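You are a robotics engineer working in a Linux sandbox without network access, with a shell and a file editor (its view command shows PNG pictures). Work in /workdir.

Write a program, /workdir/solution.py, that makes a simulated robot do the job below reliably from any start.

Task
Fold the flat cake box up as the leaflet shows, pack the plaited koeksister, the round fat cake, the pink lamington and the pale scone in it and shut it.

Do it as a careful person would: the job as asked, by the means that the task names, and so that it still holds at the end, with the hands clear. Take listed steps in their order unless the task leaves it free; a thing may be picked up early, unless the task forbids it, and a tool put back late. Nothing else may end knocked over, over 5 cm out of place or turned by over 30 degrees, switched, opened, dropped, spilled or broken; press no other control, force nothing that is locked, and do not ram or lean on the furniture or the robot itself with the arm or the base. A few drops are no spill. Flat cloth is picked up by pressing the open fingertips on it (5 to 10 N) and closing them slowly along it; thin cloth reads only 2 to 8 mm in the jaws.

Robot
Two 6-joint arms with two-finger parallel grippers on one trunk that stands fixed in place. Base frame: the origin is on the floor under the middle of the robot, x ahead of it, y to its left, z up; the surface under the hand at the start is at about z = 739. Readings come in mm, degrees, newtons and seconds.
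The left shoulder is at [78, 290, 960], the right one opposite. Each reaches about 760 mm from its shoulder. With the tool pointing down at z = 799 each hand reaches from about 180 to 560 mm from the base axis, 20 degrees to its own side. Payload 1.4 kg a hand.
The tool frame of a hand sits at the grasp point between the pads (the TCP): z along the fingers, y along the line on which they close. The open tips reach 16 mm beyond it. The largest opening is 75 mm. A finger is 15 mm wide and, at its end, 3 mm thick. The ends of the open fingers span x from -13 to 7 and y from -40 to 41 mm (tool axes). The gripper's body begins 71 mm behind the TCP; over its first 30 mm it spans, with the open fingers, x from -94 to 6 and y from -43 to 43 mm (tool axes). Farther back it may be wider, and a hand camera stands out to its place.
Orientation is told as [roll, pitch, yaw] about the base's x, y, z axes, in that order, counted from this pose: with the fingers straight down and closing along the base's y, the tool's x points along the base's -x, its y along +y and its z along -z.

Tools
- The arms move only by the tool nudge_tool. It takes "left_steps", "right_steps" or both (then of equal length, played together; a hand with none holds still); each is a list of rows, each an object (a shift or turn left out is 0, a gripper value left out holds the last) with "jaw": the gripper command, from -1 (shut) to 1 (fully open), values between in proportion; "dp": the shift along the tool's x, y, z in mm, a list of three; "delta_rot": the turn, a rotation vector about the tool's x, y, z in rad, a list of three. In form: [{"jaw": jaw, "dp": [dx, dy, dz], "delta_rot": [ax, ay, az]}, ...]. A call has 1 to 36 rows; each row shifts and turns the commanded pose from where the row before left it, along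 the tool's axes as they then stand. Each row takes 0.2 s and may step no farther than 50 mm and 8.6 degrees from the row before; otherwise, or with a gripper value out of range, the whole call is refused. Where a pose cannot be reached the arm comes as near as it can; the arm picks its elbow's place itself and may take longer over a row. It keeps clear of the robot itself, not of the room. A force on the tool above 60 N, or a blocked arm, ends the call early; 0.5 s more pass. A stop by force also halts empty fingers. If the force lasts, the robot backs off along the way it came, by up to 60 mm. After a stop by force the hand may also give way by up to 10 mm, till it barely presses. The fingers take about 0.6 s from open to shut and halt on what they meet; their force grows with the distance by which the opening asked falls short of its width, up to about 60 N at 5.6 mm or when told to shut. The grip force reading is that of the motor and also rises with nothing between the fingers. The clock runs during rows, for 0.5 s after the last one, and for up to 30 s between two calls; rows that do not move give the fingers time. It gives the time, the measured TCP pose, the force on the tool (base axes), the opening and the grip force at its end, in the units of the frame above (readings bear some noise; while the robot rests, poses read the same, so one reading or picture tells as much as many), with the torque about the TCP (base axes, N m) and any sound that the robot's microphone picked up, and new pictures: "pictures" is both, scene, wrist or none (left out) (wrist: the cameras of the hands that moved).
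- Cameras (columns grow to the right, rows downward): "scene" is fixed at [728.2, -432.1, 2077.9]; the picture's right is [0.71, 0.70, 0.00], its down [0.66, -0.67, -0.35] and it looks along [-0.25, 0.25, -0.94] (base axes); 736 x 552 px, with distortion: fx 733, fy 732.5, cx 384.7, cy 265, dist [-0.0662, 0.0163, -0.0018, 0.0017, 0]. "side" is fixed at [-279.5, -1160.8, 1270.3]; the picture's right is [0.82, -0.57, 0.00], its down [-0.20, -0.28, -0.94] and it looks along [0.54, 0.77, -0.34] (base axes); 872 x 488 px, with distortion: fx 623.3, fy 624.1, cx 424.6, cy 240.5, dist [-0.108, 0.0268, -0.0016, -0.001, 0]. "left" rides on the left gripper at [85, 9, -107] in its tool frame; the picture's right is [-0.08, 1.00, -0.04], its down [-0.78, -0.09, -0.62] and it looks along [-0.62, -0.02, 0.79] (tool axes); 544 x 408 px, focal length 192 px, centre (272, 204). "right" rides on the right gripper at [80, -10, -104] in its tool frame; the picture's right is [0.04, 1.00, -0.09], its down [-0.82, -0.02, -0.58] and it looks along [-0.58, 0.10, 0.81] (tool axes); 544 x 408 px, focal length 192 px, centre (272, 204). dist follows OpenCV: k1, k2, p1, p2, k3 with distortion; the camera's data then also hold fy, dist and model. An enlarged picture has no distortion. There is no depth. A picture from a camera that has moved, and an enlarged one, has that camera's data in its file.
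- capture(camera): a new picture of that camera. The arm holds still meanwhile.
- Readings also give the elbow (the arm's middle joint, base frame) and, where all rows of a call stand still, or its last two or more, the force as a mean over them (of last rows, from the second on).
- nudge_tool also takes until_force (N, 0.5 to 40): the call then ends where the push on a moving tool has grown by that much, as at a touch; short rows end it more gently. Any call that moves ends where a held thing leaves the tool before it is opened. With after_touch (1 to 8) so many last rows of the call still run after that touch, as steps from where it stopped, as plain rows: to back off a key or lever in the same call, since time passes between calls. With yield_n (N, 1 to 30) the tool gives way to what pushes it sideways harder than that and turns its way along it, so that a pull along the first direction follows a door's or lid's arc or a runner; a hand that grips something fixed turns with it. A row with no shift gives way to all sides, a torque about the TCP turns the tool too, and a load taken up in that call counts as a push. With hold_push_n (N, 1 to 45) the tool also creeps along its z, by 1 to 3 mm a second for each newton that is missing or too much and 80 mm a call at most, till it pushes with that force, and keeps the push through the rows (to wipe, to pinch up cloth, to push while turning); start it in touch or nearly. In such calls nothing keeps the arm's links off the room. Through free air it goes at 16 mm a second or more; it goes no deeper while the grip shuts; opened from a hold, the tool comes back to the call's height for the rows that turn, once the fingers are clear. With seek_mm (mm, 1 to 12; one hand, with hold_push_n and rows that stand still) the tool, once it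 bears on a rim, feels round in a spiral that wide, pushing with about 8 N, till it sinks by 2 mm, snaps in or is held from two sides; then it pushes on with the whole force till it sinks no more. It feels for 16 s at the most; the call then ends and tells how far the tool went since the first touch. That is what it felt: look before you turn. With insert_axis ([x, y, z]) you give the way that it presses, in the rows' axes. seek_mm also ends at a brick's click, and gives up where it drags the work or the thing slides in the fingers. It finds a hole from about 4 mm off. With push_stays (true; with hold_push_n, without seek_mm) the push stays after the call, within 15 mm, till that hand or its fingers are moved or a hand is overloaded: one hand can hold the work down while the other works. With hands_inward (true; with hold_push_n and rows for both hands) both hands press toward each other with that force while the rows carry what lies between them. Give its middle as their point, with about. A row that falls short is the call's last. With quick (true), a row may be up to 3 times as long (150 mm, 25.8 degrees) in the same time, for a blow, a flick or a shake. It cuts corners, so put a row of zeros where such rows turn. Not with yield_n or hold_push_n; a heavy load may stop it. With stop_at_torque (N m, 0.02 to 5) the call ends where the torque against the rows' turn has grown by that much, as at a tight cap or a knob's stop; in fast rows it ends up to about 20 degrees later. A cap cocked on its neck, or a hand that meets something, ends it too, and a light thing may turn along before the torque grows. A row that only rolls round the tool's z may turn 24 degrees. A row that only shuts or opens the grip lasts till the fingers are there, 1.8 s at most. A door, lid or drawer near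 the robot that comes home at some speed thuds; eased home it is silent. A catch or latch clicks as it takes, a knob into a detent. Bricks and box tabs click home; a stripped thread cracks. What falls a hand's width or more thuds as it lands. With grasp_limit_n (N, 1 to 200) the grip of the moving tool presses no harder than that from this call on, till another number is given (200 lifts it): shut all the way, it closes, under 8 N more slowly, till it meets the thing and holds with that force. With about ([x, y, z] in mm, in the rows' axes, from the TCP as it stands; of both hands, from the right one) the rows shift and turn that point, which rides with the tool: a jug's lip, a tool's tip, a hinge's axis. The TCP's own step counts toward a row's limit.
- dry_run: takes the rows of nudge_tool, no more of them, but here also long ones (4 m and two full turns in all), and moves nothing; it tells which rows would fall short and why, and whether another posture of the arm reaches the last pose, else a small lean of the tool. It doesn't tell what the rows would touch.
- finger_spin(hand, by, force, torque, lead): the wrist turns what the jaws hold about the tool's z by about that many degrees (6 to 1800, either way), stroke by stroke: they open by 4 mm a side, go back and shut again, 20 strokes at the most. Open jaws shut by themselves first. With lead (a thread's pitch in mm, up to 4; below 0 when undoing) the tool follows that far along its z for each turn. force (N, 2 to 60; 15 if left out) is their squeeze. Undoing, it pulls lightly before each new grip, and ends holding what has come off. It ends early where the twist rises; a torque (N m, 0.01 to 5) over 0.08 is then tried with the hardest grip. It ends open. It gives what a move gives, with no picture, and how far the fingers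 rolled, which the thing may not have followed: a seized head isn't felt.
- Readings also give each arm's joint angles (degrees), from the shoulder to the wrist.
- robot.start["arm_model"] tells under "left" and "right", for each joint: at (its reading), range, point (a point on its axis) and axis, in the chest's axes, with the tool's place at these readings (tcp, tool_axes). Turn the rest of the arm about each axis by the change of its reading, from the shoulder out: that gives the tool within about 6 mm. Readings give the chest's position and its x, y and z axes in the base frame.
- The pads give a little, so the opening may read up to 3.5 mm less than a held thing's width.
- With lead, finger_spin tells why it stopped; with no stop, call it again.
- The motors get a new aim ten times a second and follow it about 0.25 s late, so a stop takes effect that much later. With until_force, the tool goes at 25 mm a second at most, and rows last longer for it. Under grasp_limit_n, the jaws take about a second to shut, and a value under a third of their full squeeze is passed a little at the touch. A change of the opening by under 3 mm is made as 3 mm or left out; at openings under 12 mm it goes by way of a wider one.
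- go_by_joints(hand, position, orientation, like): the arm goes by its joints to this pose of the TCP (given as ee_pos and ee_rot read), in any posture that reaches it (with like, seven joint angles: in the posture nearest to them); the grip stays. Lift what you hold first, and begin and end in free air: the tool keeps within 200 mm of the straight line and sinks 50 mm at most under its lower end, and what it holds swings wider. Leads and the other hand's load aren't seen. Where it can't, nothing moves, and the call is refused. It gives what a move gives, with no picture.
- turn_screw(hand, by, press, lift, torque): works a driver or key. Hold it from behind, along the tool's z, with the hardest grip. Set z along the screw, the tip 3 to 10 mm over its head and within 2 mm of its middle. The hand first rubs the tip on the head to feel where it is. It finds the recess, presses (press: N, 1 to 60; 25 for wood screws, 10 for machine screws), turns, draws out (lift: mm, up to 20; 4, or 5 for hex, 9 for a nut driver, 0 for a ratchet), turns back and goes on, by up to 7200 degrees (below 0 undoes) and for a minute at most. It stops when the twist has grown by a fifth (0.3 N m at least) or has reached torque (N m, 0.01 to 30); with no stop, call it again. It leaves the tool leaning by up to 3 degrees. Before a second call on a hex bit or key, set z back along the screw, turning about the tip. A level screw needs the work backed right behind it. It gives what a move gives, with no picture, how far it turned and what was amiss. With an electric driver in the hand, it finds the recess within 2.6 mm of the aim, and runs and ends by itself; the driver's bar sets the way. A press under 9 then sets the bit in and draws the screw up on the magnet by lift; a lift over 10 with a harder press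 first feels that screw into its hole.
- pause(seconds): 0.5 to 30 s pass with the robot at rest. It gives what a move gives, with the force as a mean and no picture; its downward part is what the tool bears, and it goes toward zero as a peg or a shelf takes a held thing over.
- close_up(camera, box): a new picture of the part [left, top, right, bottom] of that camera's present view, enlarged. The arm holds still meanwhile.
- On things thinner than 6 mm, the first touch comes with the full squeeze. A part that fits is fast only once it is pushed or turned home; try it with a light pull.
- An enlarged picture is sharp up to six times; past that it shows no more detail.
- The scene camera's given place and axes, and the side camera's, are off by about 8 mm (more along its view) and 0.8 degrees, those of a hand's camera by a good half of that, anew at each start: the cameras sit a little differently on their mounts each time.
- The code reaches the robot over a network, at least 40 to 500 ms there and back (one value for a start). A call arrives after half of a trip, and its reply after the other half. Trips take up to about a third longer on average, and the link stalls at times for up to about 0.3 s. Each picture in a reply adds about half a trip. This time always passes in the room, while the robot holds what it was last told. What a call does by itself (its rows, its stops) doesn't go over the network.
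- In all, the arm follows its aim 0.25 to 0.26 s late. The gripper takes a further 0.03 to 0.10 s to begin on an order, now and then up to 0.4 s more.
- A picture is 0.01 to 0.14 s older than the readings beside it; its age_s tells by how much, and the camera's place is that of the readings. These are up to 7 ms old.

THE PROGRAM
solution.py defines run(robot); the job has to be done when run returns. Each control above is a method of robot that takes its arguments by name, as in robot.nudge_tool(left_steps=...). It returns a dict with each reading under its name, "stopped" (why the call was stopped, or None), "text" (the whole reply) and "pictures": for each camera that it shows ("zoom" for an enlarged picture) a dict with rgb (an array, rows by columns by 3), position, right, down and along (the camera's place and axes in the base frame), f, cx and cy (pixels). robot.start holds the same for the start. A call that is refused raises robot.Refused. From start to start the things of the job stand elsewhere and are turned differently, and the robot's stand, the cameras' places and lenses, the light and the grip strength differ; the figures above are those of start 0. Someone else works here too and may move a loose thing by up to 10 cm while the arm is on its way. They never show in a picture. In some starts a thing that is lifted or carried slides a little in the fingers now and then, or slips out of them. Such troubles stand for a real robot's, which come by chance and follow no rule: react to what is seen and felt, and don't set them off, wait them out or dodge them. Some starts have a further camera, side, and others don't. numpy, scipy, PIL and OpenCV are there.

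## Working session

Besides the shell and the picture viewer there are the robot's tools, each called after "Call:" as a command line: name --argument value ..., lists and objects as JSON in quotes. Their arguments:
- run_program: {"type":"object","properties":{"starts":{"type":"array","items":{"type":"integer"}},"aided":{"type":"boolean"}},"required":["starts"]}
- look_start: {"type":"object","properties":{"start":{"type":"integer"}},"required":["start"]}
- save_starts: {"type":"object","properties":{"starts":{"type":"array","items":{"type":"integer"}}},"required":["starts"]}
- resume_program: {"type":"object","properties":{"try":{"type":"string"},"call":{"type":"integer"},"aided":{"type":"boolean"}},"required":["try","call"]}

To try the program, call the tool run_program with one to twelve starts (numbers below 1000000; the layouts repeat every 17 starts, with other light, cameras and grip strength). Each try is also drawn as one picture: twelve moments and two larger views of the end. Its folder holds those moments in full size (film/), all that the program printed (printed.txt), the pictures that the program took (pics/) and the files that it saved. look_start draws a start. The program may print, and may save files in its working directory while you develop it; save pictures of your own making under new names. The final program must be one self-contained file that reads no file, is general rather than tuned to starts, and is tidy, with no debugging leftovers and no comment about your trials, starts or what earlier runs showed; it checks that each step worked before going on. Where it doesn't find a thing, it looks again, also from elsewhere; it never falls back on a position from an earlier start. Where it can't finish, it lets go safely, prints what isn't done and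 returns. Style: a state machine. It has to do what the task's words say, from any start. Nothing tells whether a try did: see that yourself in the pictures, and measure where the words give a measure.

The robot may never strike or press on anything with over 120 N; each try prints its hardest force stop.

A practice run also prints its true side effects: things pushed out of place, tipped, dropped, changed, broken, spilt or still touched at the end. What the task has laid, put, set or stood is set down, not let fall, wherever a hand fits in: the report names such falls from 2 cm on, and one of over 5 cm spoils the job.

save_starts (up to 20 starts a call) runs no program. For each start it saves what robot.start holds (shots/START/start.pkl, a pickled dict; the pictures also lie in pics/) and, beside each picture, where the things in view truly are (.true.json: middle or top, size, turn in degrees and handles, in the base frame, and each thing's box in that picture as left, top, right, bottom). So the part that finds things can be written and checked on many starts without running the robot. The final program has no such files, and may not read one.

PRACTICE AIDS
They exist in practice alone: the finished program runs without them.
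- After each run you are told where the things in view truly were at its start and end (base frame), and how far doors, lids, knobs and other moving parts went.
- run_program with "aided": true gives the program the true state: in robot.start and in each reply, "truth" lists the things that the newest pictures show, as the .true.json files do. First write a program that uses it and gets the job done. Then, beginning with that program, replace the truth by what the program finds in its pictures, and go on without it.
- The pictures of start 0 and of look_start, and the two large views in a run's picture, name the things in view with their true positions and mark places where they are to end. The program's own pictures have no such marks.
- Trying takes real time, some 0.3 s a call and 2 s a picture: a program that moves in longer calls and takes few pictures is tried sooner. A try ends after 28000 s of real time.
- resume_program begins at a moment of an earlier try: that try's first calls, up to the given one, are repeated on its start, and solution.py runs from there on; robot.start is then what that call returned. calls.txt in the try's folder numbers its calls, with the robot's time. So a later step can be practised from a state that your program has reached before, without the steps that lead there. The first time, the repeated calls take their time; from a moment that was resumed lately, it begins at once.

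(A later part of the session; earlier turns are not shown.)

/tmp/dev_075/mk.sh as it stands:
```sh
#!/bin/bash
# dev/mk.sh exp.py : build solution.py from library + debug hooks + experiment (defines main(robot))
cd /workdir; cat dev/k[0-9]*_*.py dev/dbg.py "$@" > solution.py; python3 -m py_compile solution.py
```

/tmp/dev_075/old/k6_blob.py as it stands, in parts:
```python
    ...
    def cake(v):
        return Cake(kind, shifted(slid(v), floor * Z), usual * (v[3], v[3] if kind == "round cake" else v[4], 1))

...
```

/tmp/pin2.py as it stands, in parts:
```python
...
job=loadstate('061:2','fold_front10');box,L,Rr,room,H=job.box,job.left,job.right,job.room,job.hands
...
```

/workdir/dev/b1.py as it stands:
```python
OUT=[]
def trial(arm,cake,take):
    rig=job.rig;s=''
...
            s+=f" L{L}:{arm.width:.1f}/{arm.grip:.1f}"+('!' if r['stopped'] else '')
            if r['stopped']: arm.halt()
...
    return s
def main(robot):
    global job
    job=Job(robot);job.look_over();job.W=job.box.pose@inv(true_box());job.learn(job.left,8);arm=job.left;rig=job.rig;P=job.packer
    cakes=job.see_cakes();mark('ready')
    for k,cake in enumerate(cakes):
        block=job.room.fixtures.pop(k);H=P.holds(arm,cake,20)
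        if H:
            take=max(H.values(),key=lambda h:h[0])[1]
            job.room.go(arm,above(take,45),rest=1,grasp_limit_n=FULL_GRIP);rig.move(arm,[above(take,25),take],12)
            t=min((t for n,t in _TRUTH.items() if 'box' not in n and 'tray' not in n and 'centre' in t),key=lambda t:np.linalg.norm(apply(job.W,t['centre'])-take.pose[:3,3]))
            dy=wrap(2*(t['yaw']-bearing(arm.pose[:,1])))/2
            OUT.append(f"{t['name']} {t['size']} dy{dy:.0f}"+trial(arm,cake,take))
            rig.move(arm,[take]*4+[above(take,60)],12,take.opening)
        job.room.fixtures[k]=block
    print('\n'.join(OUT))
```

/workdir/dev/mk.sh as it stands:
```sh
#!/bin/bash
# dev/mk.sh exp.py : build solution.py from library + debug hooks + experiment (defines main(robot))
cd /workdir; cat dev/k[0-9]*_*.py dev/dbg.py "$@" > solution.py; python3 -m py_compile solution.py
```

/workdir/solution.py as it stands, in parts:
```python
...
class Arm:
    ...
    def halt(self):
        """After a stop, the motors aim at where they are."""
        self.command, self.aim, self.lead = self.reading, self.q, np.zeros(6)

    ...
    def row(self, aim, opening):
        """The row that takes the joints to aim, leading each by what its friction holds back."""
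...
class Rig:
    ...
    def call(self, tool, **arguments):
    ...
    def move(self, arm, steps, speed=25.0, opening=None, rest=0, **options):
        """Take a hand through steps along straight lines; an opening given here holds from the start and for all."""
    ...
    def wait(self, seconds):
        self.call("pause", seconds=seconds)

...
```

```bash
cd /workdir; cat dev/k3_motion.py
```

```text
# ---------------------------------------------------------------- moving the arms

SIDES = ("left", "right")
TIP = np.array([0.5, 0.0, 16.0])
SHUT, FULL_OPENING, FULL_GRIP = 3.0, 75.0, 200
JOINT_GIVE = np.degrees(1 / np.array([80.0, 80.0, 80.0, 12.0, 12.0, 11.0]))
JOINT_PLAY = np.array([0.1, 0.37, 0.25, 0.25, 0.27, 0.2])
LOOKOUT_BEARINGS = {"left": (-40, -20, 0), "right": (-100, -75, -50, -25, 0, 25)}
LINK_BALLS = 23
PLATFORM_CORNER = np.array([168.0, 873.0])
ERROR_MEAN = np.r_[np.zeros(6), 0.05, 0.04, 0.45, 0.6, 0, 0, 0, 0, -0.8, 0, np.zeros(6)]
ERROR_SPREAD = np.r_[0.3, 0.7, 0.7, 2, 2, 3, 0.03, 0.03, 0.15, 0.3, 15, 15, 10, 0.4, 0.7, 1.5, 3, 3, 3, 0.35, 0.35, 0.35]

# A place on a hand's way: its true pose, its opening (None: as before), and the force with which a part of it pushes.
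Step = namedtuple("Step", "pose opening force part", defaults=(None, (0, 0, 0), TIP))
Block = namedtuple("Block", "pose half")


class Trouble(Exception):
    """A step did not work out."""


class OutOfReach(Trouble):
    """A step wasn't begun, as the arm can't take it."""


class GaveWay(Trouble):
    """A move was given up, as it was ended early time and again."""


def attitude(back, pitch=0.0, roll=0.0):
    """Tool axes with the camera side toward the bearing back; pitch swings the tips away from that side."""
    return turn(Z, back + 180) @ TOOL_DOWN @ turn(X, roll) @ turn(Y, -pitch)


def placed(R, point, part=TIP):
    """The tool pose that puts this part of the hand at the point."""
    return pose(R, np.asarray(point, float) - R @ part)


def withdrawn(step, distance):
    return Step(shifted(step.pose, -distance * step.pose[:3, 2]), step.opening)


def above(step, height):
    return Step(shifted(step.pose, height * Z), step.opening)


def block_gap(balls, blocks):
    if not blocks:
        return np.inf
    poses, halves = map(np.array, zip(*blocks))
    over = np.abs((balls[None, :, :3] - poses[:, None, :3, 3]) @ poses[:, :3, :3]) - halves[:, None]
    return (np.linalg.norm(np.maximum(over, 0), axis=2) + np.minimum(over.max(2), 0) - balls[:, 3]).min()


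def hidden(eye, balls, points):
    """Which of the points the balls hide from the eye."""
    rays, middles = unit(points - eye), balls[:, :3] - eye
    along = rays @ middles.T
    return ((along > balls[:, 3]) & ((middles ** 2).sum(1) - along ** 2 < balls[:, 3] ** 2)).any(1)


class Arm:
    """One arm: what it reads, what it was last told, and how its readings differ from the truth."""

    def __init__(self, side, reply):
        self.side = side
        self.note(reply)
        self.opening = FULL_OPENING
        self.play, self.droop = JOINT_PLAY, np.zeros(6)
        self.halt()
        self.sure = True
        self.told_mount = inv(self.reading) @ View(reply["pictures"][side]).pose
        self.sightings, self.tips = [], []
        self.set_errors(np.zeros(len(ERROR_SPREAD)))

    def set_errors(self, errors):
        """Joint offsets, sag of the joints, and misplacement of the arm's foot and of its camera."""
        self.errors = errors
        values = ERROR_MEAN + errors * ERROR_SPREAD
        self.offsets, self.sag = values[:6], np.r_[0, values[6:10], 0]
        self.foot = pose(p=ARM_FOOT[self.side]) @ small_pose(values[10:16]) @ pose(p=-ARM_FOOT[self.side])
        self.mount = self.told_mount @ small_pose(values[16:22])

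    def note(self, reply):
        R = Rotation.from_euler("xyz", reply[self.side + "_ee_rot"], degrees=True).as_matrix() @ TOOL_DOWN
        self.reading = pose(R, reply[self.side + "_ee_pos"])
        self.q = inverse(self.side, self.reading)[0]
        self.force = np.array(reply[self.side + "_wrist_force"], float)
        self.width, self.grip = reply[self.side + "_width"], reply[self.side + "_grasp_force"]

    def halt(self):
        """After a stop, the motors aim at where they are."""
        self.command, self.aim, self.lead = self.reading, self.q, np.zeros(6)

    def true(self, q, load=0.0):
        """The true pose of the tool at these joint readings."""
        return self.foot @ forward(self.side, q + self.offsets + self.sag * (weight_torques(self.side, q) - load))[0]

    @property
    def pose(self):
        return self.true(self.q, (self.aim - self.q) / JOINT_GIVE)

    def joints(self, step):
        """The joint readings to aim at for a step, and their least distance from a limit."""
        true = inv(self.foot) @ step.pose
        q, margin = inverse(self.side, true)
        aim = free = q - self.offsets - self.sag * weight_torques(self.side, q)
        if np.any(step.force):
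            _, points, axes = forward(self.side, q)
            aim = free + (JOINT_GIVE + self.sag) * (np.cross(axes, apply(true, step.part) - points) @ step.force) / 1000
        spare = min((np.minimum(aim, free) - JOINT_LOW).min(), (JOINT_HIGH - np.maximum(aim, free)).min())
        return np.clip(aim, JOINT_LOW, JOINT_HIGH), spare if margin > -6 else min(spare, margin)

    def aim_at(self, step):
        if self.joints(Step(step.pose))[1] < -5:
            raise Trouble("the %s arm can't reach %s" % (self.side, step.pose[:3, 3].round()))
        return self.joints(step)[0]

    def row(self, aim, opening):
        """The row that takes the joints to aim, leading each by what its friction holds back."""
        self.lead = np.clip(self.lead + 1.5 * (aim - self.aim), self.droop - self.play, self.droop + self.play)
        command = forward(self.side, aim + self.lead)[0]
        step = inv(self.command) @ command
        self.command, self.aim, self.opening = command, aim, opening
        return {"dp": step[:3, 3].tolist(), "delta_rot": log_rot(step[:3, :3]).tolist(),
                "jaw": float(np.clip(2 * opening / FULL_OPENING - 1, -1, 1))}

    def balls(self, q, opening):
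        true = q + self.offsets + self.sag * weight_torques(self.side, q)
        balls = arm_balls(self.side, true, hand_balls(opening, self.mount))
        return np.c_[apply(self.foot, balls[:, :3]), balls[:, 3]]

    def body_gap(self, balls):
        """How far the arm keeps from the plate that it stands on, and its hand from its upper link."""
        over = apply(inv(self.foot), balls[:-8, :3])[:, ::2] - PLATFORM_CORNER
        return min((np.linalg.norm(np.maximum(over, 0), axis=1) + np.minimum(over.max(1), 0) - balls[:-8, 3]).min(),
                   2 * ball_gap(balls[:-LINK_BALLS], balls[-8:]))


class Rig:
    """Both arms and the cameras."""

    def __init__(self, robot):
        self.robot = robot
        self.reply, self.clicks = robot.start, 0
        self.arms = {side: Arm(side, robot.start) for side in SIDES}
        self.left, self.right = self.arms["left"], self.arms["right"]
        self.cameras = {name: View(robot.start["pictures"][name]) for name in ("scene", *SIDES)}

    def other(self, arm):
        return self.left if arm is self.right else self.right

    def call(self, tool, **arguments):
        try:
            reply = getattr(self.robot, tool)(**arguments)
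        except self.robot.Refused as refusal:
            log('REFUSED',refusal)
            raise Trouble("%s was refused: %s" % (tool, refusal)) from refusal
        self.clicks += sum(line.count("click") for line in reply["text"].splitlines() if line.startswith("heard"))
        if "left_ee_pos" in reply:
            self.reply = reply
            for arm in self.arms.values():
                arm.note(reply)
        return reply

    def play(self, arm, stops, speed, rest=0, tries=4, **options):
        """Take an arm through stops (six joints and the opening), at no more than speed mm a row.

        What gives way between the jaws ends a call early; both arms then go on from where they were."""
        path = [np.r_[arm.aim, arm.opening]]
        for stop in stops:
            fine = np.linspace(path[-1], stop, 9)
            poses = [forward(arm.side, q)[0] for q in fine]
            costs = np.cumsum([0] + [max(np.divide(gap(a, b), (speed, min(7.2, speed / 2)))) + 1e-6
                                     for a, b in zip(poses, poses[1:])])
            shares = np.interp(np.linspace(0, costs[-1], int(costs[-1]) + 2)[1:], costs, np.linspace(0, 1, 9))
            path += list(fine[0] + shares[:, None] * (stop - fine[0]))
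        path = path[1:] + path[-1:] * rest
        other = self.other(arm)
        other_stop = np.r_[other.aim, other.opening]
        for first in range(0, len(path), 36):
            rows = [arm.row(stop[:6], stop[6]) for stop in path[first:first + 36]]
            reply = self.call("nudge_tool", **{arm.side + "_steps": rows}, **options)
            if reply["stopped"]:
                for halted in (arm, other):
                    halted.halt()
                    self.settle(halted)
                gave_way = re.search(r"row (\d+).*left the tool", reply["stopped"])
                if not gave_way:
                    raise Trouble(reply["stopped"])
                self.play(other, [other_stop], 20)
                if not tries:
                    raise GaveWay("what the jaws hold keeps giving way")
                return self.play(arm, path[first + int(gave_way[1]) - 1:], speed, tries=tries - 1, **options)
            if "out of reach" in reply["text"]:
                self.settle(arm)
                raise Trouble("the %s arm fell short" % arm.side)

    def move(self, arm, steps, speed=25.0, opening=None, rest=0, **options):
        """Take a hand through steps along straight lines; an opening given here holds from the start and for all."""
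        if opening is not None:
            arm.opening = opening
        elif steps and (steps[0].opening or 0) > arm.width:
            arm.opening = arm.width
        stops = [np.r_[arm.aim, arm.opening]]
        for step in steps:
            a, b = forward(arm.side, stops[-1])[0], forward(arm.side, arm.aim_at(step))[0]
            count = int(max(np.divide(gap(a, b), (0.97 * speed, 0.97 * min(7.2, speed / 2))))) + 1
            goal = step.opening if opening is None and step.opening is not None else stops[-1][6]
            stops += [np.r_[inverse(arm.side, blend(a, b, s))[0], stops[-1][6] + s * (goal - stops[-1][6])]
                      for s in np.arange(1, count + 1) / count]
        self.play(arm, stops[1:] or stops, speed, rest, **options)

    def guide(self, arm, steps, strain=30.0, **options):
        """Take a hand through steps against a light load, making up each time for how far it has stayed behind."""
        boost = arm.aim - arm.q
        for step in steps:
            goal = arm.aim_at(step)
            self.play(arm, [np.r_[goal + boost, arm.opening if step.opening is None else step.opening]], 12, **options)
            boost += 0.8 * (goal - arm.q)
            log('  strain',gap(forward(arm.side, arm.aim)[0], arm.reading)[0],'lag',gap(forward(arm.side, goal)[0], arm.reading)[0])
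            if gap(forward(arm.side, goal + boost)[0], arm.reading)[0] > strain:
                self.play(arm, [np.r_[arm.q, arm.opening]], 12)
                raise Trouble("something holds the %s hand back" % arm.side)

    def settle(self, arm):
        """After a call that was cut short, the motors may aim elsewhere than was thought; have them aim at where the hand is."""
        here, q, arm.sure = arm.reading, arm.q, False
        place = {key: list(self.reply[arm.side + name]) for key, name in
                 (("position", "_ee_pos"), ("orientation", "_ee_rot"), ("like", "_joint angles"))}
        with contextlib.suppress(Trouble):
            self.call("go_by_joints", hand=arm.side, **place)
            arm.command, arm.aim, arm.lead, arm.sure = here, q, np.zeros(6), True

    def wait(self, seconds):
        self.call("pause", seconds=seconds)

    def look(self, name, points=None):
        """A new picture from a camera, enlarged to the part that shows these points."""
        camera = self.cameras[name]
        if name in SIDES:
            camera.pose = self.arms[name].pose @ self.arms[name].mount
        if points is None:
            picture = self.call("capture", camera=name)["pictures"][name]
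        else:
            size = np.array(camera.rgb.shape[1::-1])
            pixels = np.clip(camera.project(points), 0, size)
            half = size / 2 * max(0.15, (np.ptp(pixels, axis=0) / size).max())
            middle = np.clip((pixels.min(0) + pixels.max(0)) / 2, half, size - half)
            part = np.r_[middle - half, middle + half].round().astype(int).tolist()
            picture = self.call("close_up", camera=name, box=part)["pictures"]["zoom"]
        view = View(picture, camera.palette)
        view.pose = camera.pose
        return view


class Room:
    """What the arms must keep clear of, and the ways round it."""

    MARGIN = 22.0

    def __init__(self, rig, box):
        self.rig, self.box = rig, box
        self.fixtures = {}
        self.random = np.random.default_rng(0)

    def blocks(self, without=()):
        return [block for name, block in {**self.fixtures, **self.box.blocks()}.items() if name not in without]

    def gauge(self, arm, opening, without=()):
        """A function that tells how far the arm, at given joints, is from everything but the named panels."""
        other = self.rig.other(arm)
        neighbour = other.balls(other.q, other.width)
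        neighbour = neighbour[(neighbour[:, 3] > 6) | (np.arange(len(neighbour)) % 4 == 0)]
        blocks = self.blocks(without)

        def clearance(q):
            balls = arm.balls(q, opening)
            return min(block_gap(balls, blocks), (balls[:, 2] - balls[:, 3]).min() - self.box.pose[2, 3],
                       ball_gap(balls, neighbour) - 10, arm.body_gap(balls) - 5)
        return clearance

    def detours(self, arm, start, goal):
        """Lists of joint stops between start and goal, the plainest first; the wrist keeps off the first joint's axis."""
        def raised(q, height, back=0):
            T = forward(arm.side, q)[0]
            return inverse(arm.side, shifted(T, height * Z - back * T[:3, 2] * (1, 1, 0)))[0]

        yield []
        for height in (35, 70, 120, 190):
            yield [raised((start + goal) / 2, height)]
            yield [raised(start, height)]
            yield [raised(goal, height)]
            yield [raised(start, height), raised(goal, height)]
            yield [raised(goal, 0, height)]
            yield [raised(goal, height, height), raised(goal, 0, height)]
        for _ in range(150):
            stops = [raised(q, self.random.uniform(0, 200)) + self.random.normal(0, (15, 15, 15, 25, 25, 20)) for q in (start, goal)]
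            if all((forward(arm.side, q)[1][4] - ARM_FOOT[arm.side]) @ heading(q[0]) > 90 for q in stops):
                yield stops

    def route(self, arm, goal, opening):
        """Joint stops that lead to the goal; the margin tapers off toward ends that are close to something.

        Early on the way, the jaws may still be as they are now."""
        def clearance(q, early):
            return min(gauge(q) for gauge in gauges[:1 + early])

        gauges = [self.gauge(arm, opening)] + [self.gauge(arm, arm.width)] * bool(abs(arm.width - opening) > 8)
        ends = np.array([clearance(arm.aim, True), clearance(goal, False)])
        best = (-np.inf, None)
        for vias in self.detours(arm, arm.aim, goal):
            stops = np.array([arm.aim, *(np.clip(q, JOINT_LOW + 2, JOINT_HIGH - 2) for q in vias), goal])
            lengths = np.cumsum([0, *np.linalg.norm(np.diff(stops, axis=0) * (6, 4, 5, 3, 3, 2), axis=1)])
            worst = np.inf
            for s in self.random.permutation(np.arange(8, lengths[-1], 16)):
                need = min(self.MARGIN, *(ends - 3 + 0.15 * np.maximum(np.array([s, lengths[-1] - s]) - 40, 0)))
                worst = min(worst, clearance(np.array([np.interp(s, lengths, joint) for joint in stops.T]), s < 180) - need)
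                if worst <= best[0]:
                    break
            if worst > best[0]:
                best = (worst, stops[1:])
            if worst >= 0:
                break
        if best[0] < -10:
            raise Trouble("the %s arm finds no free way" % arm.side)
        return best[1]

    def go(self, arm, step, speed=42.0, **options):
        """Take a hand through free air to a step, slowing down at the end."""
        opening = arm.opening if step.opening is None else step.opening
        *stops, goal = self.route(arm, arm.aim_at(step), opening or arm.width)
        back = [arm.aim, *stops][-1] - goal
        stops += [goal + back * min(0.5, degrees / (np.abs(back).max() + 1e-9)) for degrees in (3, 1, 0)]
        arm.opening = opening
        self.rig.play(arm, [np.r_[q, opening] for q in stops], speed, **options)
        if not arm.sure:
            arm.halt()
            self.rig.settle(arm)
            self.rig.move(arm, [step])

    def let_go(self, arm):
        """Stop pushing, open the jaws as far as the fixtures allow, and draw the hand back from whatever it is at."""
        if self.gauge(arm, arm.width)(arm.q) < 12:
            here = Step(arm.pose)
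            way = [here] * 4 + [withdrawn(here, 35), above(withdrawn(here, 35), 35)]
            roomy = block_gap(arm.balls(arm.q, FULL_OPENING), list(self.fixtures.values())) > 5
            self.rig.move(arm, [step for step in way if arm.joints(step)[1] > -5], 15,
                          FULL_OPENING if roomy else min(FULL_OPENING, arm.width + 15))

    def ease(self, arm, steps, without=()):
        """How comfortably the arm can take these steps; below 0 it can't. The fingers may touch anything."""
        plans = [arm.joints(step) for step in steps]
        ease = min(margin for _, margin in plans)
        if ease < 0:
            return ease - 100
        other = self.rig.other(arm)
        neighbour = other.balls(other.q, other.width)
        blocks = self.blocks(without)
        raised = [block for block in blocks if block.pose[2, 3] > self.box.pose[2, 3] + 2 * CARD]
        for step, (aim, _) in zip(steps, plans):
            balls, asked = (arm.balls(q, step.opening or 0) for q in (arm.joints(Step(step.pose))[0], aim))
            fingers, body = np.split(balls, [2 * len(FINGER_BALLS)])
            ease = min(ease, max(0.5, 8 + block_gap(fingers, raised)))
            ease = min(ease, arm.body_gap(balls) - 6, arm.body_gap(asked) - 6, ball_gap(balls, neighbour) - 12,
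                       ball_gap(asked[-LINK_BALLS:], neighbour[-LINK_BALLS:]) - 35,
                       2 * block_gap(body, blocks) - 4, 2 * ((body[:, 2] - body[:, 3]).min() - self.box.pose[2, 3]) - 10)
        return ease

    def lookout(self, arm, points, bearings=None):
        """A step to wait at, where the arm hides few of the points from the scene camera and its own camera shows many."""
        camera, eye = self.rig.cameras[arm.side], self.rig.cameras["scene"].pose[:3, 3]
        choices = []
        for towards, out, z, swing, pitch in itertools.product(bearings or LOOKOUT_BEARINGS[arm.side], (170, 240), (935, 1010),
                                                               (-70, -35, 0, 35, 70), (5, 30)):
            T = placed(attitude(towards + 180 + swing, pitch), ARM_FOOT[arm.side] * (1, 1, 0) + out * heading(towards) + z * Z)
            step = Step(arm.foot @ T, FULL_OPENING)
            q, margin = arm.joints(step)
            if margin > 5:
                balls, lens = arm.balls(q, FULL_OPENING), step.pose @ arm.mount
                seen = camera.shows(camera.project(points, lens), 12) & ~hidden(lens[:3, 3], balls + (0, 0, 0, 2), points)
                choices.append((seen.mean() - 4 * hidden(eye, balls + (0, 0, 0, 15), points).mean()
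                                - np.linalg.norm(lens[:3, 3] - points.mean(0)) / 1000 - np.abs(q - arm.aim).max() / 500, step))
        for _, step in sorted(choices, key=lambda choice: -choice[0]):
            if self.gauge(arm, FULL_OPENING)(arm.joints(step)[0]) > 30:
                return step
        raise Trouble("the %s arm has no room to stand aside" % arm.side)
```

```bash
cd /workdir; cat dev/k5_fold.py
```

```text
# ---------------------------------------------------------------- folding card

INNER, MIDDLE, OUTER = -1, 0, 1
PITCHES = (0, 10, -10, 20, 30)
# For each crease: the places along it, and the pitches of the hand, from which to choose.
STANCES = {"near side": ((0, 25, -25), PITCHES), "far side": ((0, 25, -25), PITCHES), "flap": ((0, 25, -25), PITCHES),
           "near wing": ((-15, -30, 0), PITCHES), "far wing": ((15, 30, 0), PITCHES), "top": ((0,), (23,)),
           "inner": ((0, 25, -25), (20, 10, 30)), "front": ((0,), (23, 12, 0))}


class Stance:
    """How a hand stands at a crease. The frame has x along the crease, y toward the panel's edge, z up from the table."""

    def __init__(self, frame, back, pitch):
        self.frame, self.axes = frame, attitude(back, pitch)
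        self.tip = TIP + 5.5 * np.clip(pitch / 5, -1, 1) * X

    def step(self, y, z, roll, width=0.0, finger=MIDDLE, inward=0.0, down=0.0):
        """One fingertip at (y, z), the hand leaning inward by roll, and pushing inward and down with so many newtons."""
        part = self.tip + finger * width / 2 * self.axes[1]
        return Step(self.frame @ placed(turn(X, roll) @ self.axes, (0, y, z), part), width,
                    self.frame[:3, :3] @ (0, -inward, -down), part)

    def place(self, arm, finger):
        """Where one of the arm's fingertips is now, as (y, z)."""
        return apply(inv(self.frame) @ arm.pose, self.tip + finger * arm.width / 2 * self.axes[1])[1:]


def touch_down(hand):
    """The steps that bring a fingertip gently down on the card and press on it; hand(force) gives each."""
    return [above(hand(0), 5), *map(hand, (0, 0.1, 3, 20))]


class Hands:
    """The moves that fold card."""

    def __init__(self, rig, room, box):
        self.rig, self.room, self.box = rig, room, box
        self.slick, self.restraint = False, Counter()

    def crease_frame(self, name, along=0.0):
        _, point, axis, outline = PANELS[name]
        middle = point + axis * (along + axis[:2] @ ((outline.min(0) + outline.max(0)) / 2 - point[:2]))
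        return self.box.pose @ pose(np.array([axis, cross(Z, axis), Z]).T, middle * (1, 1, 0))

    def edge(self, name):
        """How far out from its crease, and how high above it, a panel's free edge is."""
        last = {"top": "inner", "front": "top"}.get(name, name)
        _, point, axis, outline = PANELS[last]
        corner = outline[np.argmax(outline @ cross(Z, axis)[:2])]
        return apply(inv(self.crease_frame(name)) @ self.box.frames()[last], (*corner, CARD / 2))[1:] - (0, CARD / 2)

    def slope(self, name):
        return bearing(self.edge(name))

    def expect(self, name, angle):
        self.box.folds.update({"top": 0.35 * angle, "inner": 0.65 * angle} if name == "top" else {name: angle})

    def stance(self, arm, name, steps, choices=None, moving=None):
        """The easiest way for the arm to stand at a crease and take steps(stance)."""
        (places, pitches, backs), best = (*(choices or STANCES[name]), (180, 0))[:3], (-np.inf, None)
        for (k, along), (m, pitch), back in itertools.product(enumerate(places), enumerate(pitches), backs):
            if best[0] < 14 - 1.5 * (k + m):
                stance = Stance(self.crease_frame(name, along), back, pitch)
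                ease = self.room.ease(arm, steps(stance), moving or [n for n in PANELS if name in lineage(n)])
                best = max(best, (min(ease, 14) - 1.5 * (k + m) - 100 * (ease < 0), stance), key=lambda pair: pair[0])
        if best[0] < -50:
            raise OutOfReach("the %s hand can't get at the %s" % (arm.side, name))
        self.box.touched.append(name)
        log('stance',name,best[0],apply(inv(self.box.pose),best[1].frame[:3,3]),best[1].axes[:,0]*10)
        return best[1]

    def pry(self, arm, name, most=None):
        """Stand one fingertip on the card behind a crease, pinch the panel's edge with the other, and lever it up, if
        need be to a given angle at most. An edge that has slipped is taken with the fingertip's whole width, and by turns
        pinched harder, or, as slick pads need it, pinched less and pushed by the arm. Where the box slid along, the arm
        holds back more the next time."""
        reach, height = self.edge(name)
        slipped = self.box.touched.count(name) if height < 6 else 0
        self.slick |= slipped > 1
        squeeze, push = (22, 3) if slipped % 2 else (11, 7) if self.slick else (16 if height < 6 else 12, 3)
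        top = 27.0 if slipped and name == "top" else 38.0
        inside = np.clip(67 - reach, 11, 16 if height < 6 else 45)
        wide = min(FULL_OPENING, inside + reach + 8)
        lean = -np.degrees(1.5 * CARD / (wide - 8))

        def hand(stance, width, roll, down=0.0, inward=0.0):
            return stance.step(-inside, 0 if down else CARD, roll, width, INNER, inward, down)

        def inward(roll):
            return push - np.interp(roll, (12, 38), (0, self.restraint[name] + 2 * name.startswith("near")))

        stance = self.stance(arm, name, lambda s: [above(hand(s, wide, lean), height + 22), hand(s, wide, lean, 24),
                                                   hand(s, reach, top - 6, 22)], slipped and (STANCES[name][0], (0,)))
        top = min(top, top + arm.joints(hand(stance, reach, top, 22))[1] / 1.5)
        press = max([24] + [down for down in (28, 33) if height < 14 and self.room.ease(arm, [hand(stance, wide, lean, down)], PANELS) > 0])
        shut = inside * cosd(top) + np.hypot(reach, height) * cosd(most - top) if most else 0
        way = [(15, 70), (13, 40), (1, 20)] if name == "front" else [(0, height + 25)]
        way = [stance.step(out - inside, z, lean, wide, INNER) for out, z in way]
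        self.room.go(arm, way[0], grasp_limit_n=FULL_GRIP)
        self.rig.move(arm, way[1:] + touch_down(lambda down: hand(stance, wide, lean, down)), 20, rest=1)
        for _ in range(6):
            width = arm.width
            self.rig.move(arm, [hand(stance, width - 8, lean, *((press, push) if push > 3 else (21,)))], 20, shut, 3, grasp_limit_n=squeeze)
            if width - arm.width < 0.5 or arm.grip > 0.6 * squeeze:
                break
        slow = np.r_[np.arange(lean, 4, 0.5 if height < 6 else 2), np.arange(4, 20, 1.2)] if height < 14 else [4]
        self.rig.move(arm, [hand(stance, arm.width - inside * roll / 55, roll, np.interp(roll, (14, 38), (press, 22)), inward(roll))
                            for roll in (*slow, *np.arange(top, slow[-1], -3.5)[::-1])], 30, shut)
        self.rig.wait(3)
        slid_by = -stance.place(arm, INNER)[0] - inside
        self.restraint[name] = np.clip(self.restraint[name] + (slid_by - 12) / 10, 0, 7)
        inside += slid_by
        top += min(0, arm.joints(hand(stance, arm.width, top))[1])
        self.rig.move(arm, [hand(stance, arm.width + more, top - 1, 16 - more / 2) for more in (4, 8, 13)]
                      + [hand(stance, width, roll, 8) for width, roll in np.linspace((arm.width + 13, top), (FULL_OPENING, 20), 6)[1:]]
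                      + [hand(stance, FULL_OPENING, 15), above(hand(stance, FULL_OPENING, 5), height + 32)], 20)
        self.expect(name, 24 + 0.85 * np.degrees(np.arctan2(height, reach)))

    def take(self, arm, name, later):
        """Take a raised panel by its faces, in a stance that allows the later steps; gives that and the panel's angle."""
        reach, height = self.edge(name)
        now, length = np.degrees(np.arctan2(height, reach)), np.hypot(reach, height)
        first = min(max(now - 90, -22), now - 56)
        spread = length * sind(90 + first - now)

        def astride(stance):
            return [stance.step(reach + 11, height + 16, first / 3, reach + 18, OUTER),
                    stance.step(reach + 10, height - 6, first * 0.7, (reach + spread) / 2 + 18, OUTER),
                    stance.step(reach + 8 + (height - 4) * sind(first), max(4, 14 + spread * sind(first)), first, spread + 17, OUTER)]

        stance = self.stance(arm, name, lambda s: astride(s) + later(s))
        self.room.go(arm, astride(stance)[0], grasp_limit_n=FULL_GRIP)
        self.rig.move(arm, astride(stance)[1:], 15)
        self.rig.move(arm, [stance.step(-16 * sind(first), CARD / 2 + 16 * cosd(first), first)], 6, 0, 4, grasp_limit_n=40)
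        return stance, first + 90

    def crease_inner(self, arm, angle=128.0):
        """Take the raised inner wall by its faces, and fold it over while its crease is pressed on the table."""
        def hand(stance, fold, down=0.0):
            return stance.step(16 * cosd(fold), CARD / 2 + 16 * sind(fold), fold - 90, down=down)

        stance, now = self.take(arm, "inner", lambda s: [hand(s, 68, 16), hand(s, angle - 4, 16)])
        self.rig.move(arm, [hand(stance, fold, 16) for fold in np.linspace(now, angle, 12)], 20, rest=1)
        self.rig.wait(4)
        self.rig.move(arm, [hand(stance, fold, 16) for fold in np.linspace(angle, 80, 6)] + [hand(stance, 80)], 20)
        self.rig.move(arm, [hand(stance, 80)] * 3 + [withdrawn(hand(stance, 80), 55)], opening=40)
        self.box.folds.update(top=8.0, inner=0.57 * angle)

    def flatten(self, arm, name, angle, hold=0):
        """Stand one fingertip on the card, and push a standing panel over toward it with the other."""
        reach, height = self.edge(name)
        inside, top = min(67 - reach, 1.12 * np.hypot(reach, height)), 35.0
        first = np.clip(np.degrees(np.arctan2(height, reach)) - 65, -2, 15)

        def hand(stance, width, roll, down=0.0, inward=0.0):
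            return stance.step(-inside, 0 if down else CARD, roll, width, INNER, inward, down)

        def pushed(stance, fold):
            roll = np.clip(fold - 72, first, top)
            slant = 90 + roll - fold
            touch = np.hypot(reach, height) * sind(slant) if slant > 0 else inside * sind(roll) * np.tan(np.radians(slant))
            return hand(stance, min(FULL_OPENING, inside * cosd(roll) + touch + 1.5), roll, 24, roll / 9)

        stance = self.stance(arm, name, lambda s: [above(hand(s, FULL_OPENING, first), 62), hand(s, 20, top - 7, 24)])
        top = min(top, top + arm.joints(pushed(stance, angle))[1] / 1.5)
        self.room.go(arm, above(hand(stance, FULL_OPENING, first), height + 14), grasp_limit_n=FULL_GRIP)
        self.rig.move(arm, touch_down(lambda down: hand(stance, FULL_OPENING, first, down)), 20)
        folds = np.arange(angle, np.degrees(np.arctan2(height, reach)) - 10, -7)[::-1]
        for part in np.array_split(folds, 3):
            self.rig.move(arm, [pushed(stance, fold) for fold in part], 30, grasp_limit_n=15)
        if hold:
            self.rig.wait(hold)
        inside = -stance.place(arm, INNER)[0]
        self.rig.move(arm, [hand(stance, width, top - 3, 12) for width in np.linspace(arm.width, FULL_OPENING, 4)[1:]]
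                      + [hand(stance, FULL_OPENING, 18, 4), hand(stance, FULL_OPENING, 12), above(hand(stance, FULL_OPENING, 8), 62)], 20)
        self.expect(name, 0.57 * angle)

    def swing_ear(self, arm, name, angle, hold=0):
        """Take a standing ear by its faces and turn it in, while the other hand keeps the box from turning along."""
        side, _, _, outline = PANELS[name]
        corner = np.sign(outline[0])
        sense, now = corner[0] * corner[1], self.box.folds[name]
        hinge = self.box.pose @ pose(turn(PANELS[side][2], min(self.box.folds[side] - 90, -1)), np.r_[corner * (SIDE_X, EAR_Y), 0])

        def hand(fold, yaw=None):
            axes = attitude(180 + sense * ((fold if yaw is None else yaw) - 90))
            return Step(hinge @ placed(axes, 39 * heading(90 * corner[1] + sense * fold) + 34 * Z), 50)

        last = 0.59 * angle
        first = next((fold for fold in np.arange(max(now, -15), 90, 5) if arm.joints(hand(fold))[1] > 4), now)
        unpin = self.pin(self.rig.other(arm), (52, 174), [(188, 0, 50)], 2 * SHUT)
        self.room.go(arm, above(hand(now, yaw=first), 34), grasp_limit_n=FULL_GRIP)
        self.rig.move(arm, [hand(now, yaw=first), hand(first)])
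        self.rig.move(arm, [], opening=0, rest=4, grasp_limit_n=45)
        for part in np.array_split(np.linspace(first, angle, 21), 3):
            self.rig.move(arm, [above(hand(fold), -3) for fold in part], opening=0)
        self.rig.wait(hold)
        self.rig.move(arm, [above(hand(fold), -3) for fold in np.linspace(angle, last, 9)[1:]], opening=0)
        self.rig.move(arm, [hand(last)] * 3 + [above(hand(last), 34)], opening=36)
        self.expect(name, 0.58 * angle)
        self.rig.move(self.rig.other(arm), unpin, 15)

    def tuck(self, arm):
        """Push the front wall upright with one fingertip and the inner wall down with the other, and shut the jaws on the
        doubled wall; gives the steps that hold it upright, let it go and leave it."""
        def scoop(stance, front, off=2.5, back=0.0):
            y, z = turn(Z, front)[:2, :2] @ (38, -off) + back * heading(32)[:2]
            return stance.step(y, z, np.interp(front, (50, 90), (-58, -50)), FULL_OPENING, OUTER)

        now = self.box.folds["front"]
        stance = self.stance(arm, "front", lambda s: [scoop(s, now, 10, 32), scoop(s, 90), s.step(-3.4, 22, 0, 9), s.step(8, 80, -20, 50)],
                             ((-50, -40), (37, 30, 22)))
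        self.room.go(arm, scoop(stance, now, 10, 32), grasp_limit_n=FULL_GRIP)
        self.rig.guide(arm, [scoop(stance, now, 10, 16), scoop(stance, now, 9)]
                       + [scoop(stance, front) for front in (*np.linspace(now, 94, 5)[1:], 94)]
                       + [stance.step(*row, OUTER) for row in ((-1, 40, -50, 52), (0, 34, -44, 46), (1, 27, -35, 42),
                                                               (1.5, 21, -24, 37), (1.5, 18, -16, 29))], 44)
        self.rig.move(arm, [stance.step(-7, 18, -9, down=6)], 4, rest=3, grasp_limit_n=12)
        z = stance.place(arm, MIDDLE)[1]
        if arm.width > 35 or z > 38:
            raise Trouble("the inner wall doesn't go down")
        return [stance.step(-3.4, z, 0), stance.step(-3.4, z, 0, 50), stance.step(8, 80, -20, 50)]

    def press_ridge(self, arm, look):
        """Press on the doubled wall's ridge till both tabs click into their slots. The other hand holds the wall by turns
        loosely, which lets the top crease give, and snugly, which keeps the tabs over the slots."""
        def steps(angles, x):
            tip = TIP + SHUT / 2 * np.sign(angles[2]) * Y
            step = Step(self.box.pose @ placed(attitude(*angles), (x, WALL_Y - 3.5, HEIGHT + 1), tip), SHUT)
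            return [above(step, height) for height in (30, 16, 9, 4, 0)] + [step._replace(force=-down * Z) for down in (10, 18, 24, 29)]

        def hold(opening, rest=4):
            self.rig.move(holder, [], opening=opening, rest=rest)

        def press():
            self.rig.guide(arm, way[2:5])
            with contextlib.suppress(GaveWay):
                for step in way[5:]:
                    self.rig.move(arm, [step], 10, rest=3)
                    if self.rig.clicks >= clicks + 2 or apply(inv(self.box.pose) @ arm.pose, TIP)[2] < HEIGHT - 10:
                        break
                hold(loose, 10)
            self.rig.move(arm, [Step(arm.pose), way[1]], 15, SHUT)

        holder, clicks = self.rig.other(arm), self.rig.clicks
        loose, thickness = min(holder.width + 8, 17.5), min(holder.width, 9.2)
        hold(loose)
        self.rig.move(holder, [], rest=2, grasp_limit_n=FULL_GRIP)
        look()
        attitudes = (-120, 12, -15), (-130, 16, -28), (-140, 16, -34), (110, -12, 0), (125, -12, 0)
        way = max(itertools.starmap(steps, itertools.product(attitudes, (45, 62))),
                  key=lambda way: min(10, self.room.ease(arm, way[::4], PANELS)))
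        log('ridge',self.room.ease(arm, way[::4], PANELS),apply(inv(self.box.pose)@way[4].pose,TIP),way[0].pose[:3,0]*10)
        self.room.go(arm, way[0], grasp_limit_n=FULL_GRIP)
        self.rig.move(arm, way[1:2], 10)
        for opening in (loose, *(thickness + more for more in (0.4, -0.4, 1.0, 0))):
            hold(opening)
            press()
            if self.rig.clicks >= clicks + 2:
                break
        self.rig.move(arm, way[:1])
        return self.rig.clicks > clicks

    def pin(self, arm, point, attitudes, opening=FULL_OPENING):
        """Hold the box on the table by pressing the fingertips on flat card; gives the steps that let it go again."""
        def steps(angles):
            step = Step(self.box.pose @ placed(attitude(*angles), (*point, CARD), TIP + 5.5 * X), opening, -14 * Z)
            return [withdrawn(above(step, 8), 72), above(step, 8), above(step, -1), step]

        way = max(map(steps, attitudes), key=lambda way: self.room.ease(arm, way))
        log('pin',self.room.ease(arm, way))
        self.room.go(arm, way[0], grasp_limit_n=FULL_GRIP)
        self.rig.move(arm, way[1:], 15)
        return way[2::-1]

    def roll_in(self, tucker, presser, look):
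        """Roll the inner wall over the ears and lock it; look() sees where that has shifted the box to."""
        unpin = self.pin(presser, (30, -36), itertools.product((-90,), (28, 22, 32)), 40)
        upright, loose, away = self.tuck(tucker)
        self.rig.move(presser, unpin, 15)
        self.rig.move(tucker, [upright], 6, rest=2, grasp_limit_n=30)
        self.rig.guide(tucker, [upright] * 2)
        self.box.folds.update(front=90.0, top=55.0, inner=120.0)
        locked = self.press_ridge(presser, look)
        self.box.folds.update(zip(("front", "top", "inner"), (90.0, 86.0, 94.0) if locked else (52.0, 33.0, 87.0)))
        self.rig.move(tucker, [loose] * 3 + [away])

    def on_lid(self, crease, panel, along, off, **folds):
        """The place (y, z) by a crease of a point that is so far along a panel of the lid, and off its outer face."""
        frame = inv(self.crease_frame(crease)) @ self.box.pose @ panel_poses({**self.box.folds, **folds})[panel]
        return apply(frame, (0, PANELS[panel][1][1] - along, -off))[1:]

    def raise_lid(self, arm, crease=112.0, angle=78.0):
        """Take the raised flap by its faces, crease it, and swing the lid and the back wall up by it."""
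        def hand(stance, swing, flap, down=0.0):
            return stance.step(*self.on_lid("flap", "flap", 16, -CARD / 2, back=swing, flap=flap), swing + flap - 90, down=down)

        stance, now = self.take(arm, "flap", lambda s: [hand(s, 0, crease), hand(s, angle, 52)])
        self.rig.move(arm, [hand(stance, 0, flap, 4) for flap in np.linspace(now, crease, 6)], 20, rest=1)
        self.rig.wait(4)
        self.rig.move(arm, [hand(stance, 0, flap) for flap in np.linspace(crease, 66, 5)], 20)
        for part in np.array_split(np.linspace(0, angle, 12), 3):
            self.rig.move(arm, [hand(stance, swing, max(52, 64 - swing)) for swing in part])
        self.rig.wait(4)
        last = 0.52 * angle
        self.rig.move(arm, [hand(stance, swing, 56) for swing in np.linspace(angle, last, 6)])
        self.rig.move(arm, [hand(stance, last, 62)] * 3 + [withdrawn(hand(stance, last, 62), 50)], opening=50)
        self.box.folds.update(back=28.0, flap=57.0)

    def pin_front(self, arm):
        """Hold the box on the table, clear of the flap's way: one fingertip finds the doubled wall's face, the other presses
        on its ridge. Gives the steps that let it go again."""
        def hand(stance, y, z, down=0.0):
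            return stance.step(y, HEIGHT + z, -68, 18, INNER, down=down)

        way = (25, 16), (4, 10), (-7, 10), (-7, CARD), (-7, CARD, 8)
        stance = self.stance(arm, "front", lambda s: [hand(s, *place) for place in way], ((0,), (20, 10, 30)))
        self.room.go(arm, hand(stance, *way[0]), grasp_limit_n=FULL_GRIP)
        self.rig.guide(arm, [hand(stance, *place) for place in way[1:3]])
        self.rig.move(arm, [hand(stance, *place) for place in way[3:]], 10)
        if stance.place(arm, INNER)[1] < HEIGHT - 7:
            raise Trouble("the fingertip isn't on the front wall")
        return [hand(stance, *place) for place in ((-7, CARD), (-2, 10), (40, 15))]

    def lid_fork(self, stance, lid, along=68, back=90, off=0.0):
        """The step with one fingertip behind the back wall and the other on the lid."""
        low = self.on_lid("back", "back", 34.5, -CARD / 2, back=back)
        y, z = self.on_lid("back", "lid", along, 0, back=back, lid=lid) - low
        return stance.step(low[0] + off, low[1], -min(76, bearing((-y, z))), FULL_OPENING, OUTER)

    def lower_lid(self, arm, angle=68.0):
        """Push the lid up with one fingertip and the back wall upright with the other, and only then roll the lid down."""
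        def push(stance, back, lid, along, width=SHUT, off=0.0):
            back, lid = np.maximum(now, (back, lid))
            return stance.step(*self.on_lid("back", "lid", along, off, back=back, lid=lid), -66, width, INNER)

        def steps(stance):
            if now[1] < 25:
                way = [withdrawn(push(stance, 0, 0, 105, off=22), 45), push(stance, 0, 0, 105, off=22)] + [push(stance, *row) for row in (
                    (0, 0, 100), (50, 3, 95), (60, 15, 88, 40), (65, 30, 78, 75), (72, 40, 68, 75), (82, 36, 62, 75))]
            else:
                way = ([fork(stance, first, back=58, off=off) for off in (55, 35, 22, 10)]
                       + [fork(stance, first, back=back) for back in (58, 66, 74, 82)])
            return way + [fork(stance, lid) for lid in (*np.linspace(first, angle, 6), angle)]

        fork = functools.partial(self.lid_fork, along=62)
        now = self.box.folds["back"], self.box.folds["lid"]
        first = np.clip(now[1] - 4, 32, 48)
        stance = self.stance(arm, "back", lambda s: steps(s)[1::2], ((0,), (30, 20, 40)))
        way = steps(stance)
        self.room.go(arm, way[0], grasp_limit_n=FULL_GRIP)
        self.rig.move(arm, way[1:2], 20)
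        self.rig.guide(arm, way[2:], 45)
        self.box.folds.update(back=89.0, lid=angle - 3)
        return stance

    def roll_lid(self, arm, stance, lids):
        self.rig.guide(arm, [self.lid_fork(stance, lid) for lid in lids], 45)
        self.box.folds.update(back=89.0, lid=lids[-1], flap=180.0 - lids[-1])

    def press_home(self, arm, stance, now):
        """Roll the lid right down, hold it there for the creases to set, and leave it."""
        self.roll_lid(arm, stance, np.arange(93, now, -2.8)[::-1])
        self.rig.wait(4)
        self.rig.move(arm, [Step(shifted(arm.pose, up * (Z - 0.4 * self.box.pose[:3, 1]))) for up in (0, 5, 15, 40)], 12)

    def press_again(self, arm):
        """Press down a lid whose flap is in."""
        now = min(88, self.box.folds["back"] + self.box.folds["lid"] - 92)
        stance = self.stance(arm, "back", lambda s: [withdrawn(self.lid_fork(s, now), 50), self.lid_fork(s, 93)], ((0,), (30, 20, 40)))
        self.room.go(arm, withdrawn(self.lid_fork(stance, now), 50), grasp_limit_n=FULL_GRIP)
        self.rig.guide(arm, [withdrawn(self.lid_fork(stance, now), distance) for distance in (15, 5, 0)])
        self.press_home(arm, stance, now)

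    def tuck_flap(self, arm, slack):
        """Push the flap in with one fingertip and the lid down with the other, till the flap is behind the front wall; where it
        lands on that wall, push it in deeper. The lid can give way backward by slack. Gives the steps that leave it."""
        def fork(stance, y, z):
            return stance.step(y, z, -40, 32, OUTER)

        start = self.on_lid("front", "flap", 27, 0)
        stance = self.stance(arm, "front", lambda s: [fork(s, *start + (20, 24)), fork(s, -20, 58)], ((0,), (20, 30, 40)), PANELS)
        self.room.go(arm, fork(stance, *start + (20, 24)), grasp_limit_n=FULL_GRIP)
        way = [start + (5, 6), *np.linspace(start, (-18 - slack, 87), 5)[1:-1]]
        with contextlib.suppress(Trouble):
            for y in np.array([-18, -24, -30]) - slack:
                self.rig.guide(arm, [fork(stance, *place) for place in (*way, (y, 87), (y, 81), (y + 0.5, 73), (y + 2, 65), (y + 4, 58))], 45)
                if stance.place(arm, OUTER)[1] < 64.5:
                    return [fork(stance, *place) for place in ((y + 9, 58), (-3, 58), (5, 60), (35, 75))]
                way = [(y + 2, 75), (y, 87)]
        self.rig.move(arm, [fork(stance, *place) for place in (stance.place(arm, OUTER) + (5, 12), start + (5, 6), start + (35, 35))], 10)
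        raise Trouble("the flap doesn't go in")

    def drag(self, arm, to):
        """Press the fingertips on the bottom of a box with no standing wall, and draw it toward a pose."""
        by = (to - self.box.pose)[:3, 3]
        by *= min(1, 90 / np.linalg.norm(by))
        touch = self.pin(arm, (-25, 0), itertools.product((180, 210, 150), (30, 20, 40)))[0]
        self.rig.move(arm, [Step(shifted(touch.pose, by), force=5 * unit(by) - 14 * Z)], 8, rest=2)
        self.rig.move(arm, [Step(arm.pose), above(Step(arm.pose), 50)], 15)
        self.box.pose = shifted(self.box.pose, 0.7 * by)

    def slide(self, arm, name, to):
        """Take a standing wall by its faces and slide the box to a pose."""
        angle = self.box.folds[name]
        held = np.clip(angle, 85, 90)

        def steps(stance):
            hold, carried = (stance.step(-3.4 if name == "front" else 36 * cosd(fold), 38 * sind(angle), held - 90, 44)
                             for fold in (angle, held))
            way = [Step(blend(self.box.pose, to, s) @ inv(self.box.pose) @ carried.pose, 44) for s in (0.33, 0.67, 1)]
            return [above(hold, 45), hold, *way, above(way[-1], 45)]

        way = steps(self.stance(arm, name, steps, ((0, -30, 30), (20, 10, 30, 0, -10))))
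        self.room.go(arm, way[0], grasp_limit_n=FULL_GRIP)
        self.rig.move(arm, way[1:2], 15)
        self.rig.move(arm, [], opening=0, rest=4, grasp_limit_n=14 if name == "front" else 40)
        self.rig.move(arm, way[2:-1], 12, 0, rest=2)
        self.rig.move(arm, way[-2:-1] * 3 + way[-1:], opening=44)
        self.box.pose = to
```

```bash
cd /workdir; python3 - <<'E'
s=open('dev/b1.py').read()
a=s.index('def trial');b=s.index('def main')
s=s[:a]+'''def trial(arm,cake,take):
    rig=job.rig;s=''
    for Ls in ((1,3),(1,3),(1,3.5),(1,3.5),(1,4),(1.5,3.5),(1,2,3.5)):
        rig.move(arm,[],opening=min(75,cake.width+11),rest=4);s+=' |'
        for k,L in enumerate(Ls):
            rows=[arm.row(arm.aim,0) for _ in range(4 if k else 12)];r=rig.call('nudge_tool',left_steps=rows,grasp_limit_n=L)
            s+=f" L{L}:{arm.width:.1f}/{arm.grip:.1f}"+('!' if r['stopped'] else '')
            if r['stopped']: arm.halt()
        rig.wait(1);s+=f",{arm.grip:.1f}"
    return s
'''+s[b:]
open('dev/b1.py','w').write(s)
E
dev/mk.sh dev/b1.py; tail -5 solution.py
```

```text
            dy=wrap(2*(t['yaw']-bearing(arm.pose[:,1])))/2
            OUT.append(f"{t['name']} {t['size']} dy{dy:.0f}"+trial(arm,cake,take))
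            rig.move(arm,[take]*4+[above(take,60)],12,take.opening)
        job.room.fixtures[k]=block
    print('\n'.join(OUT))
```

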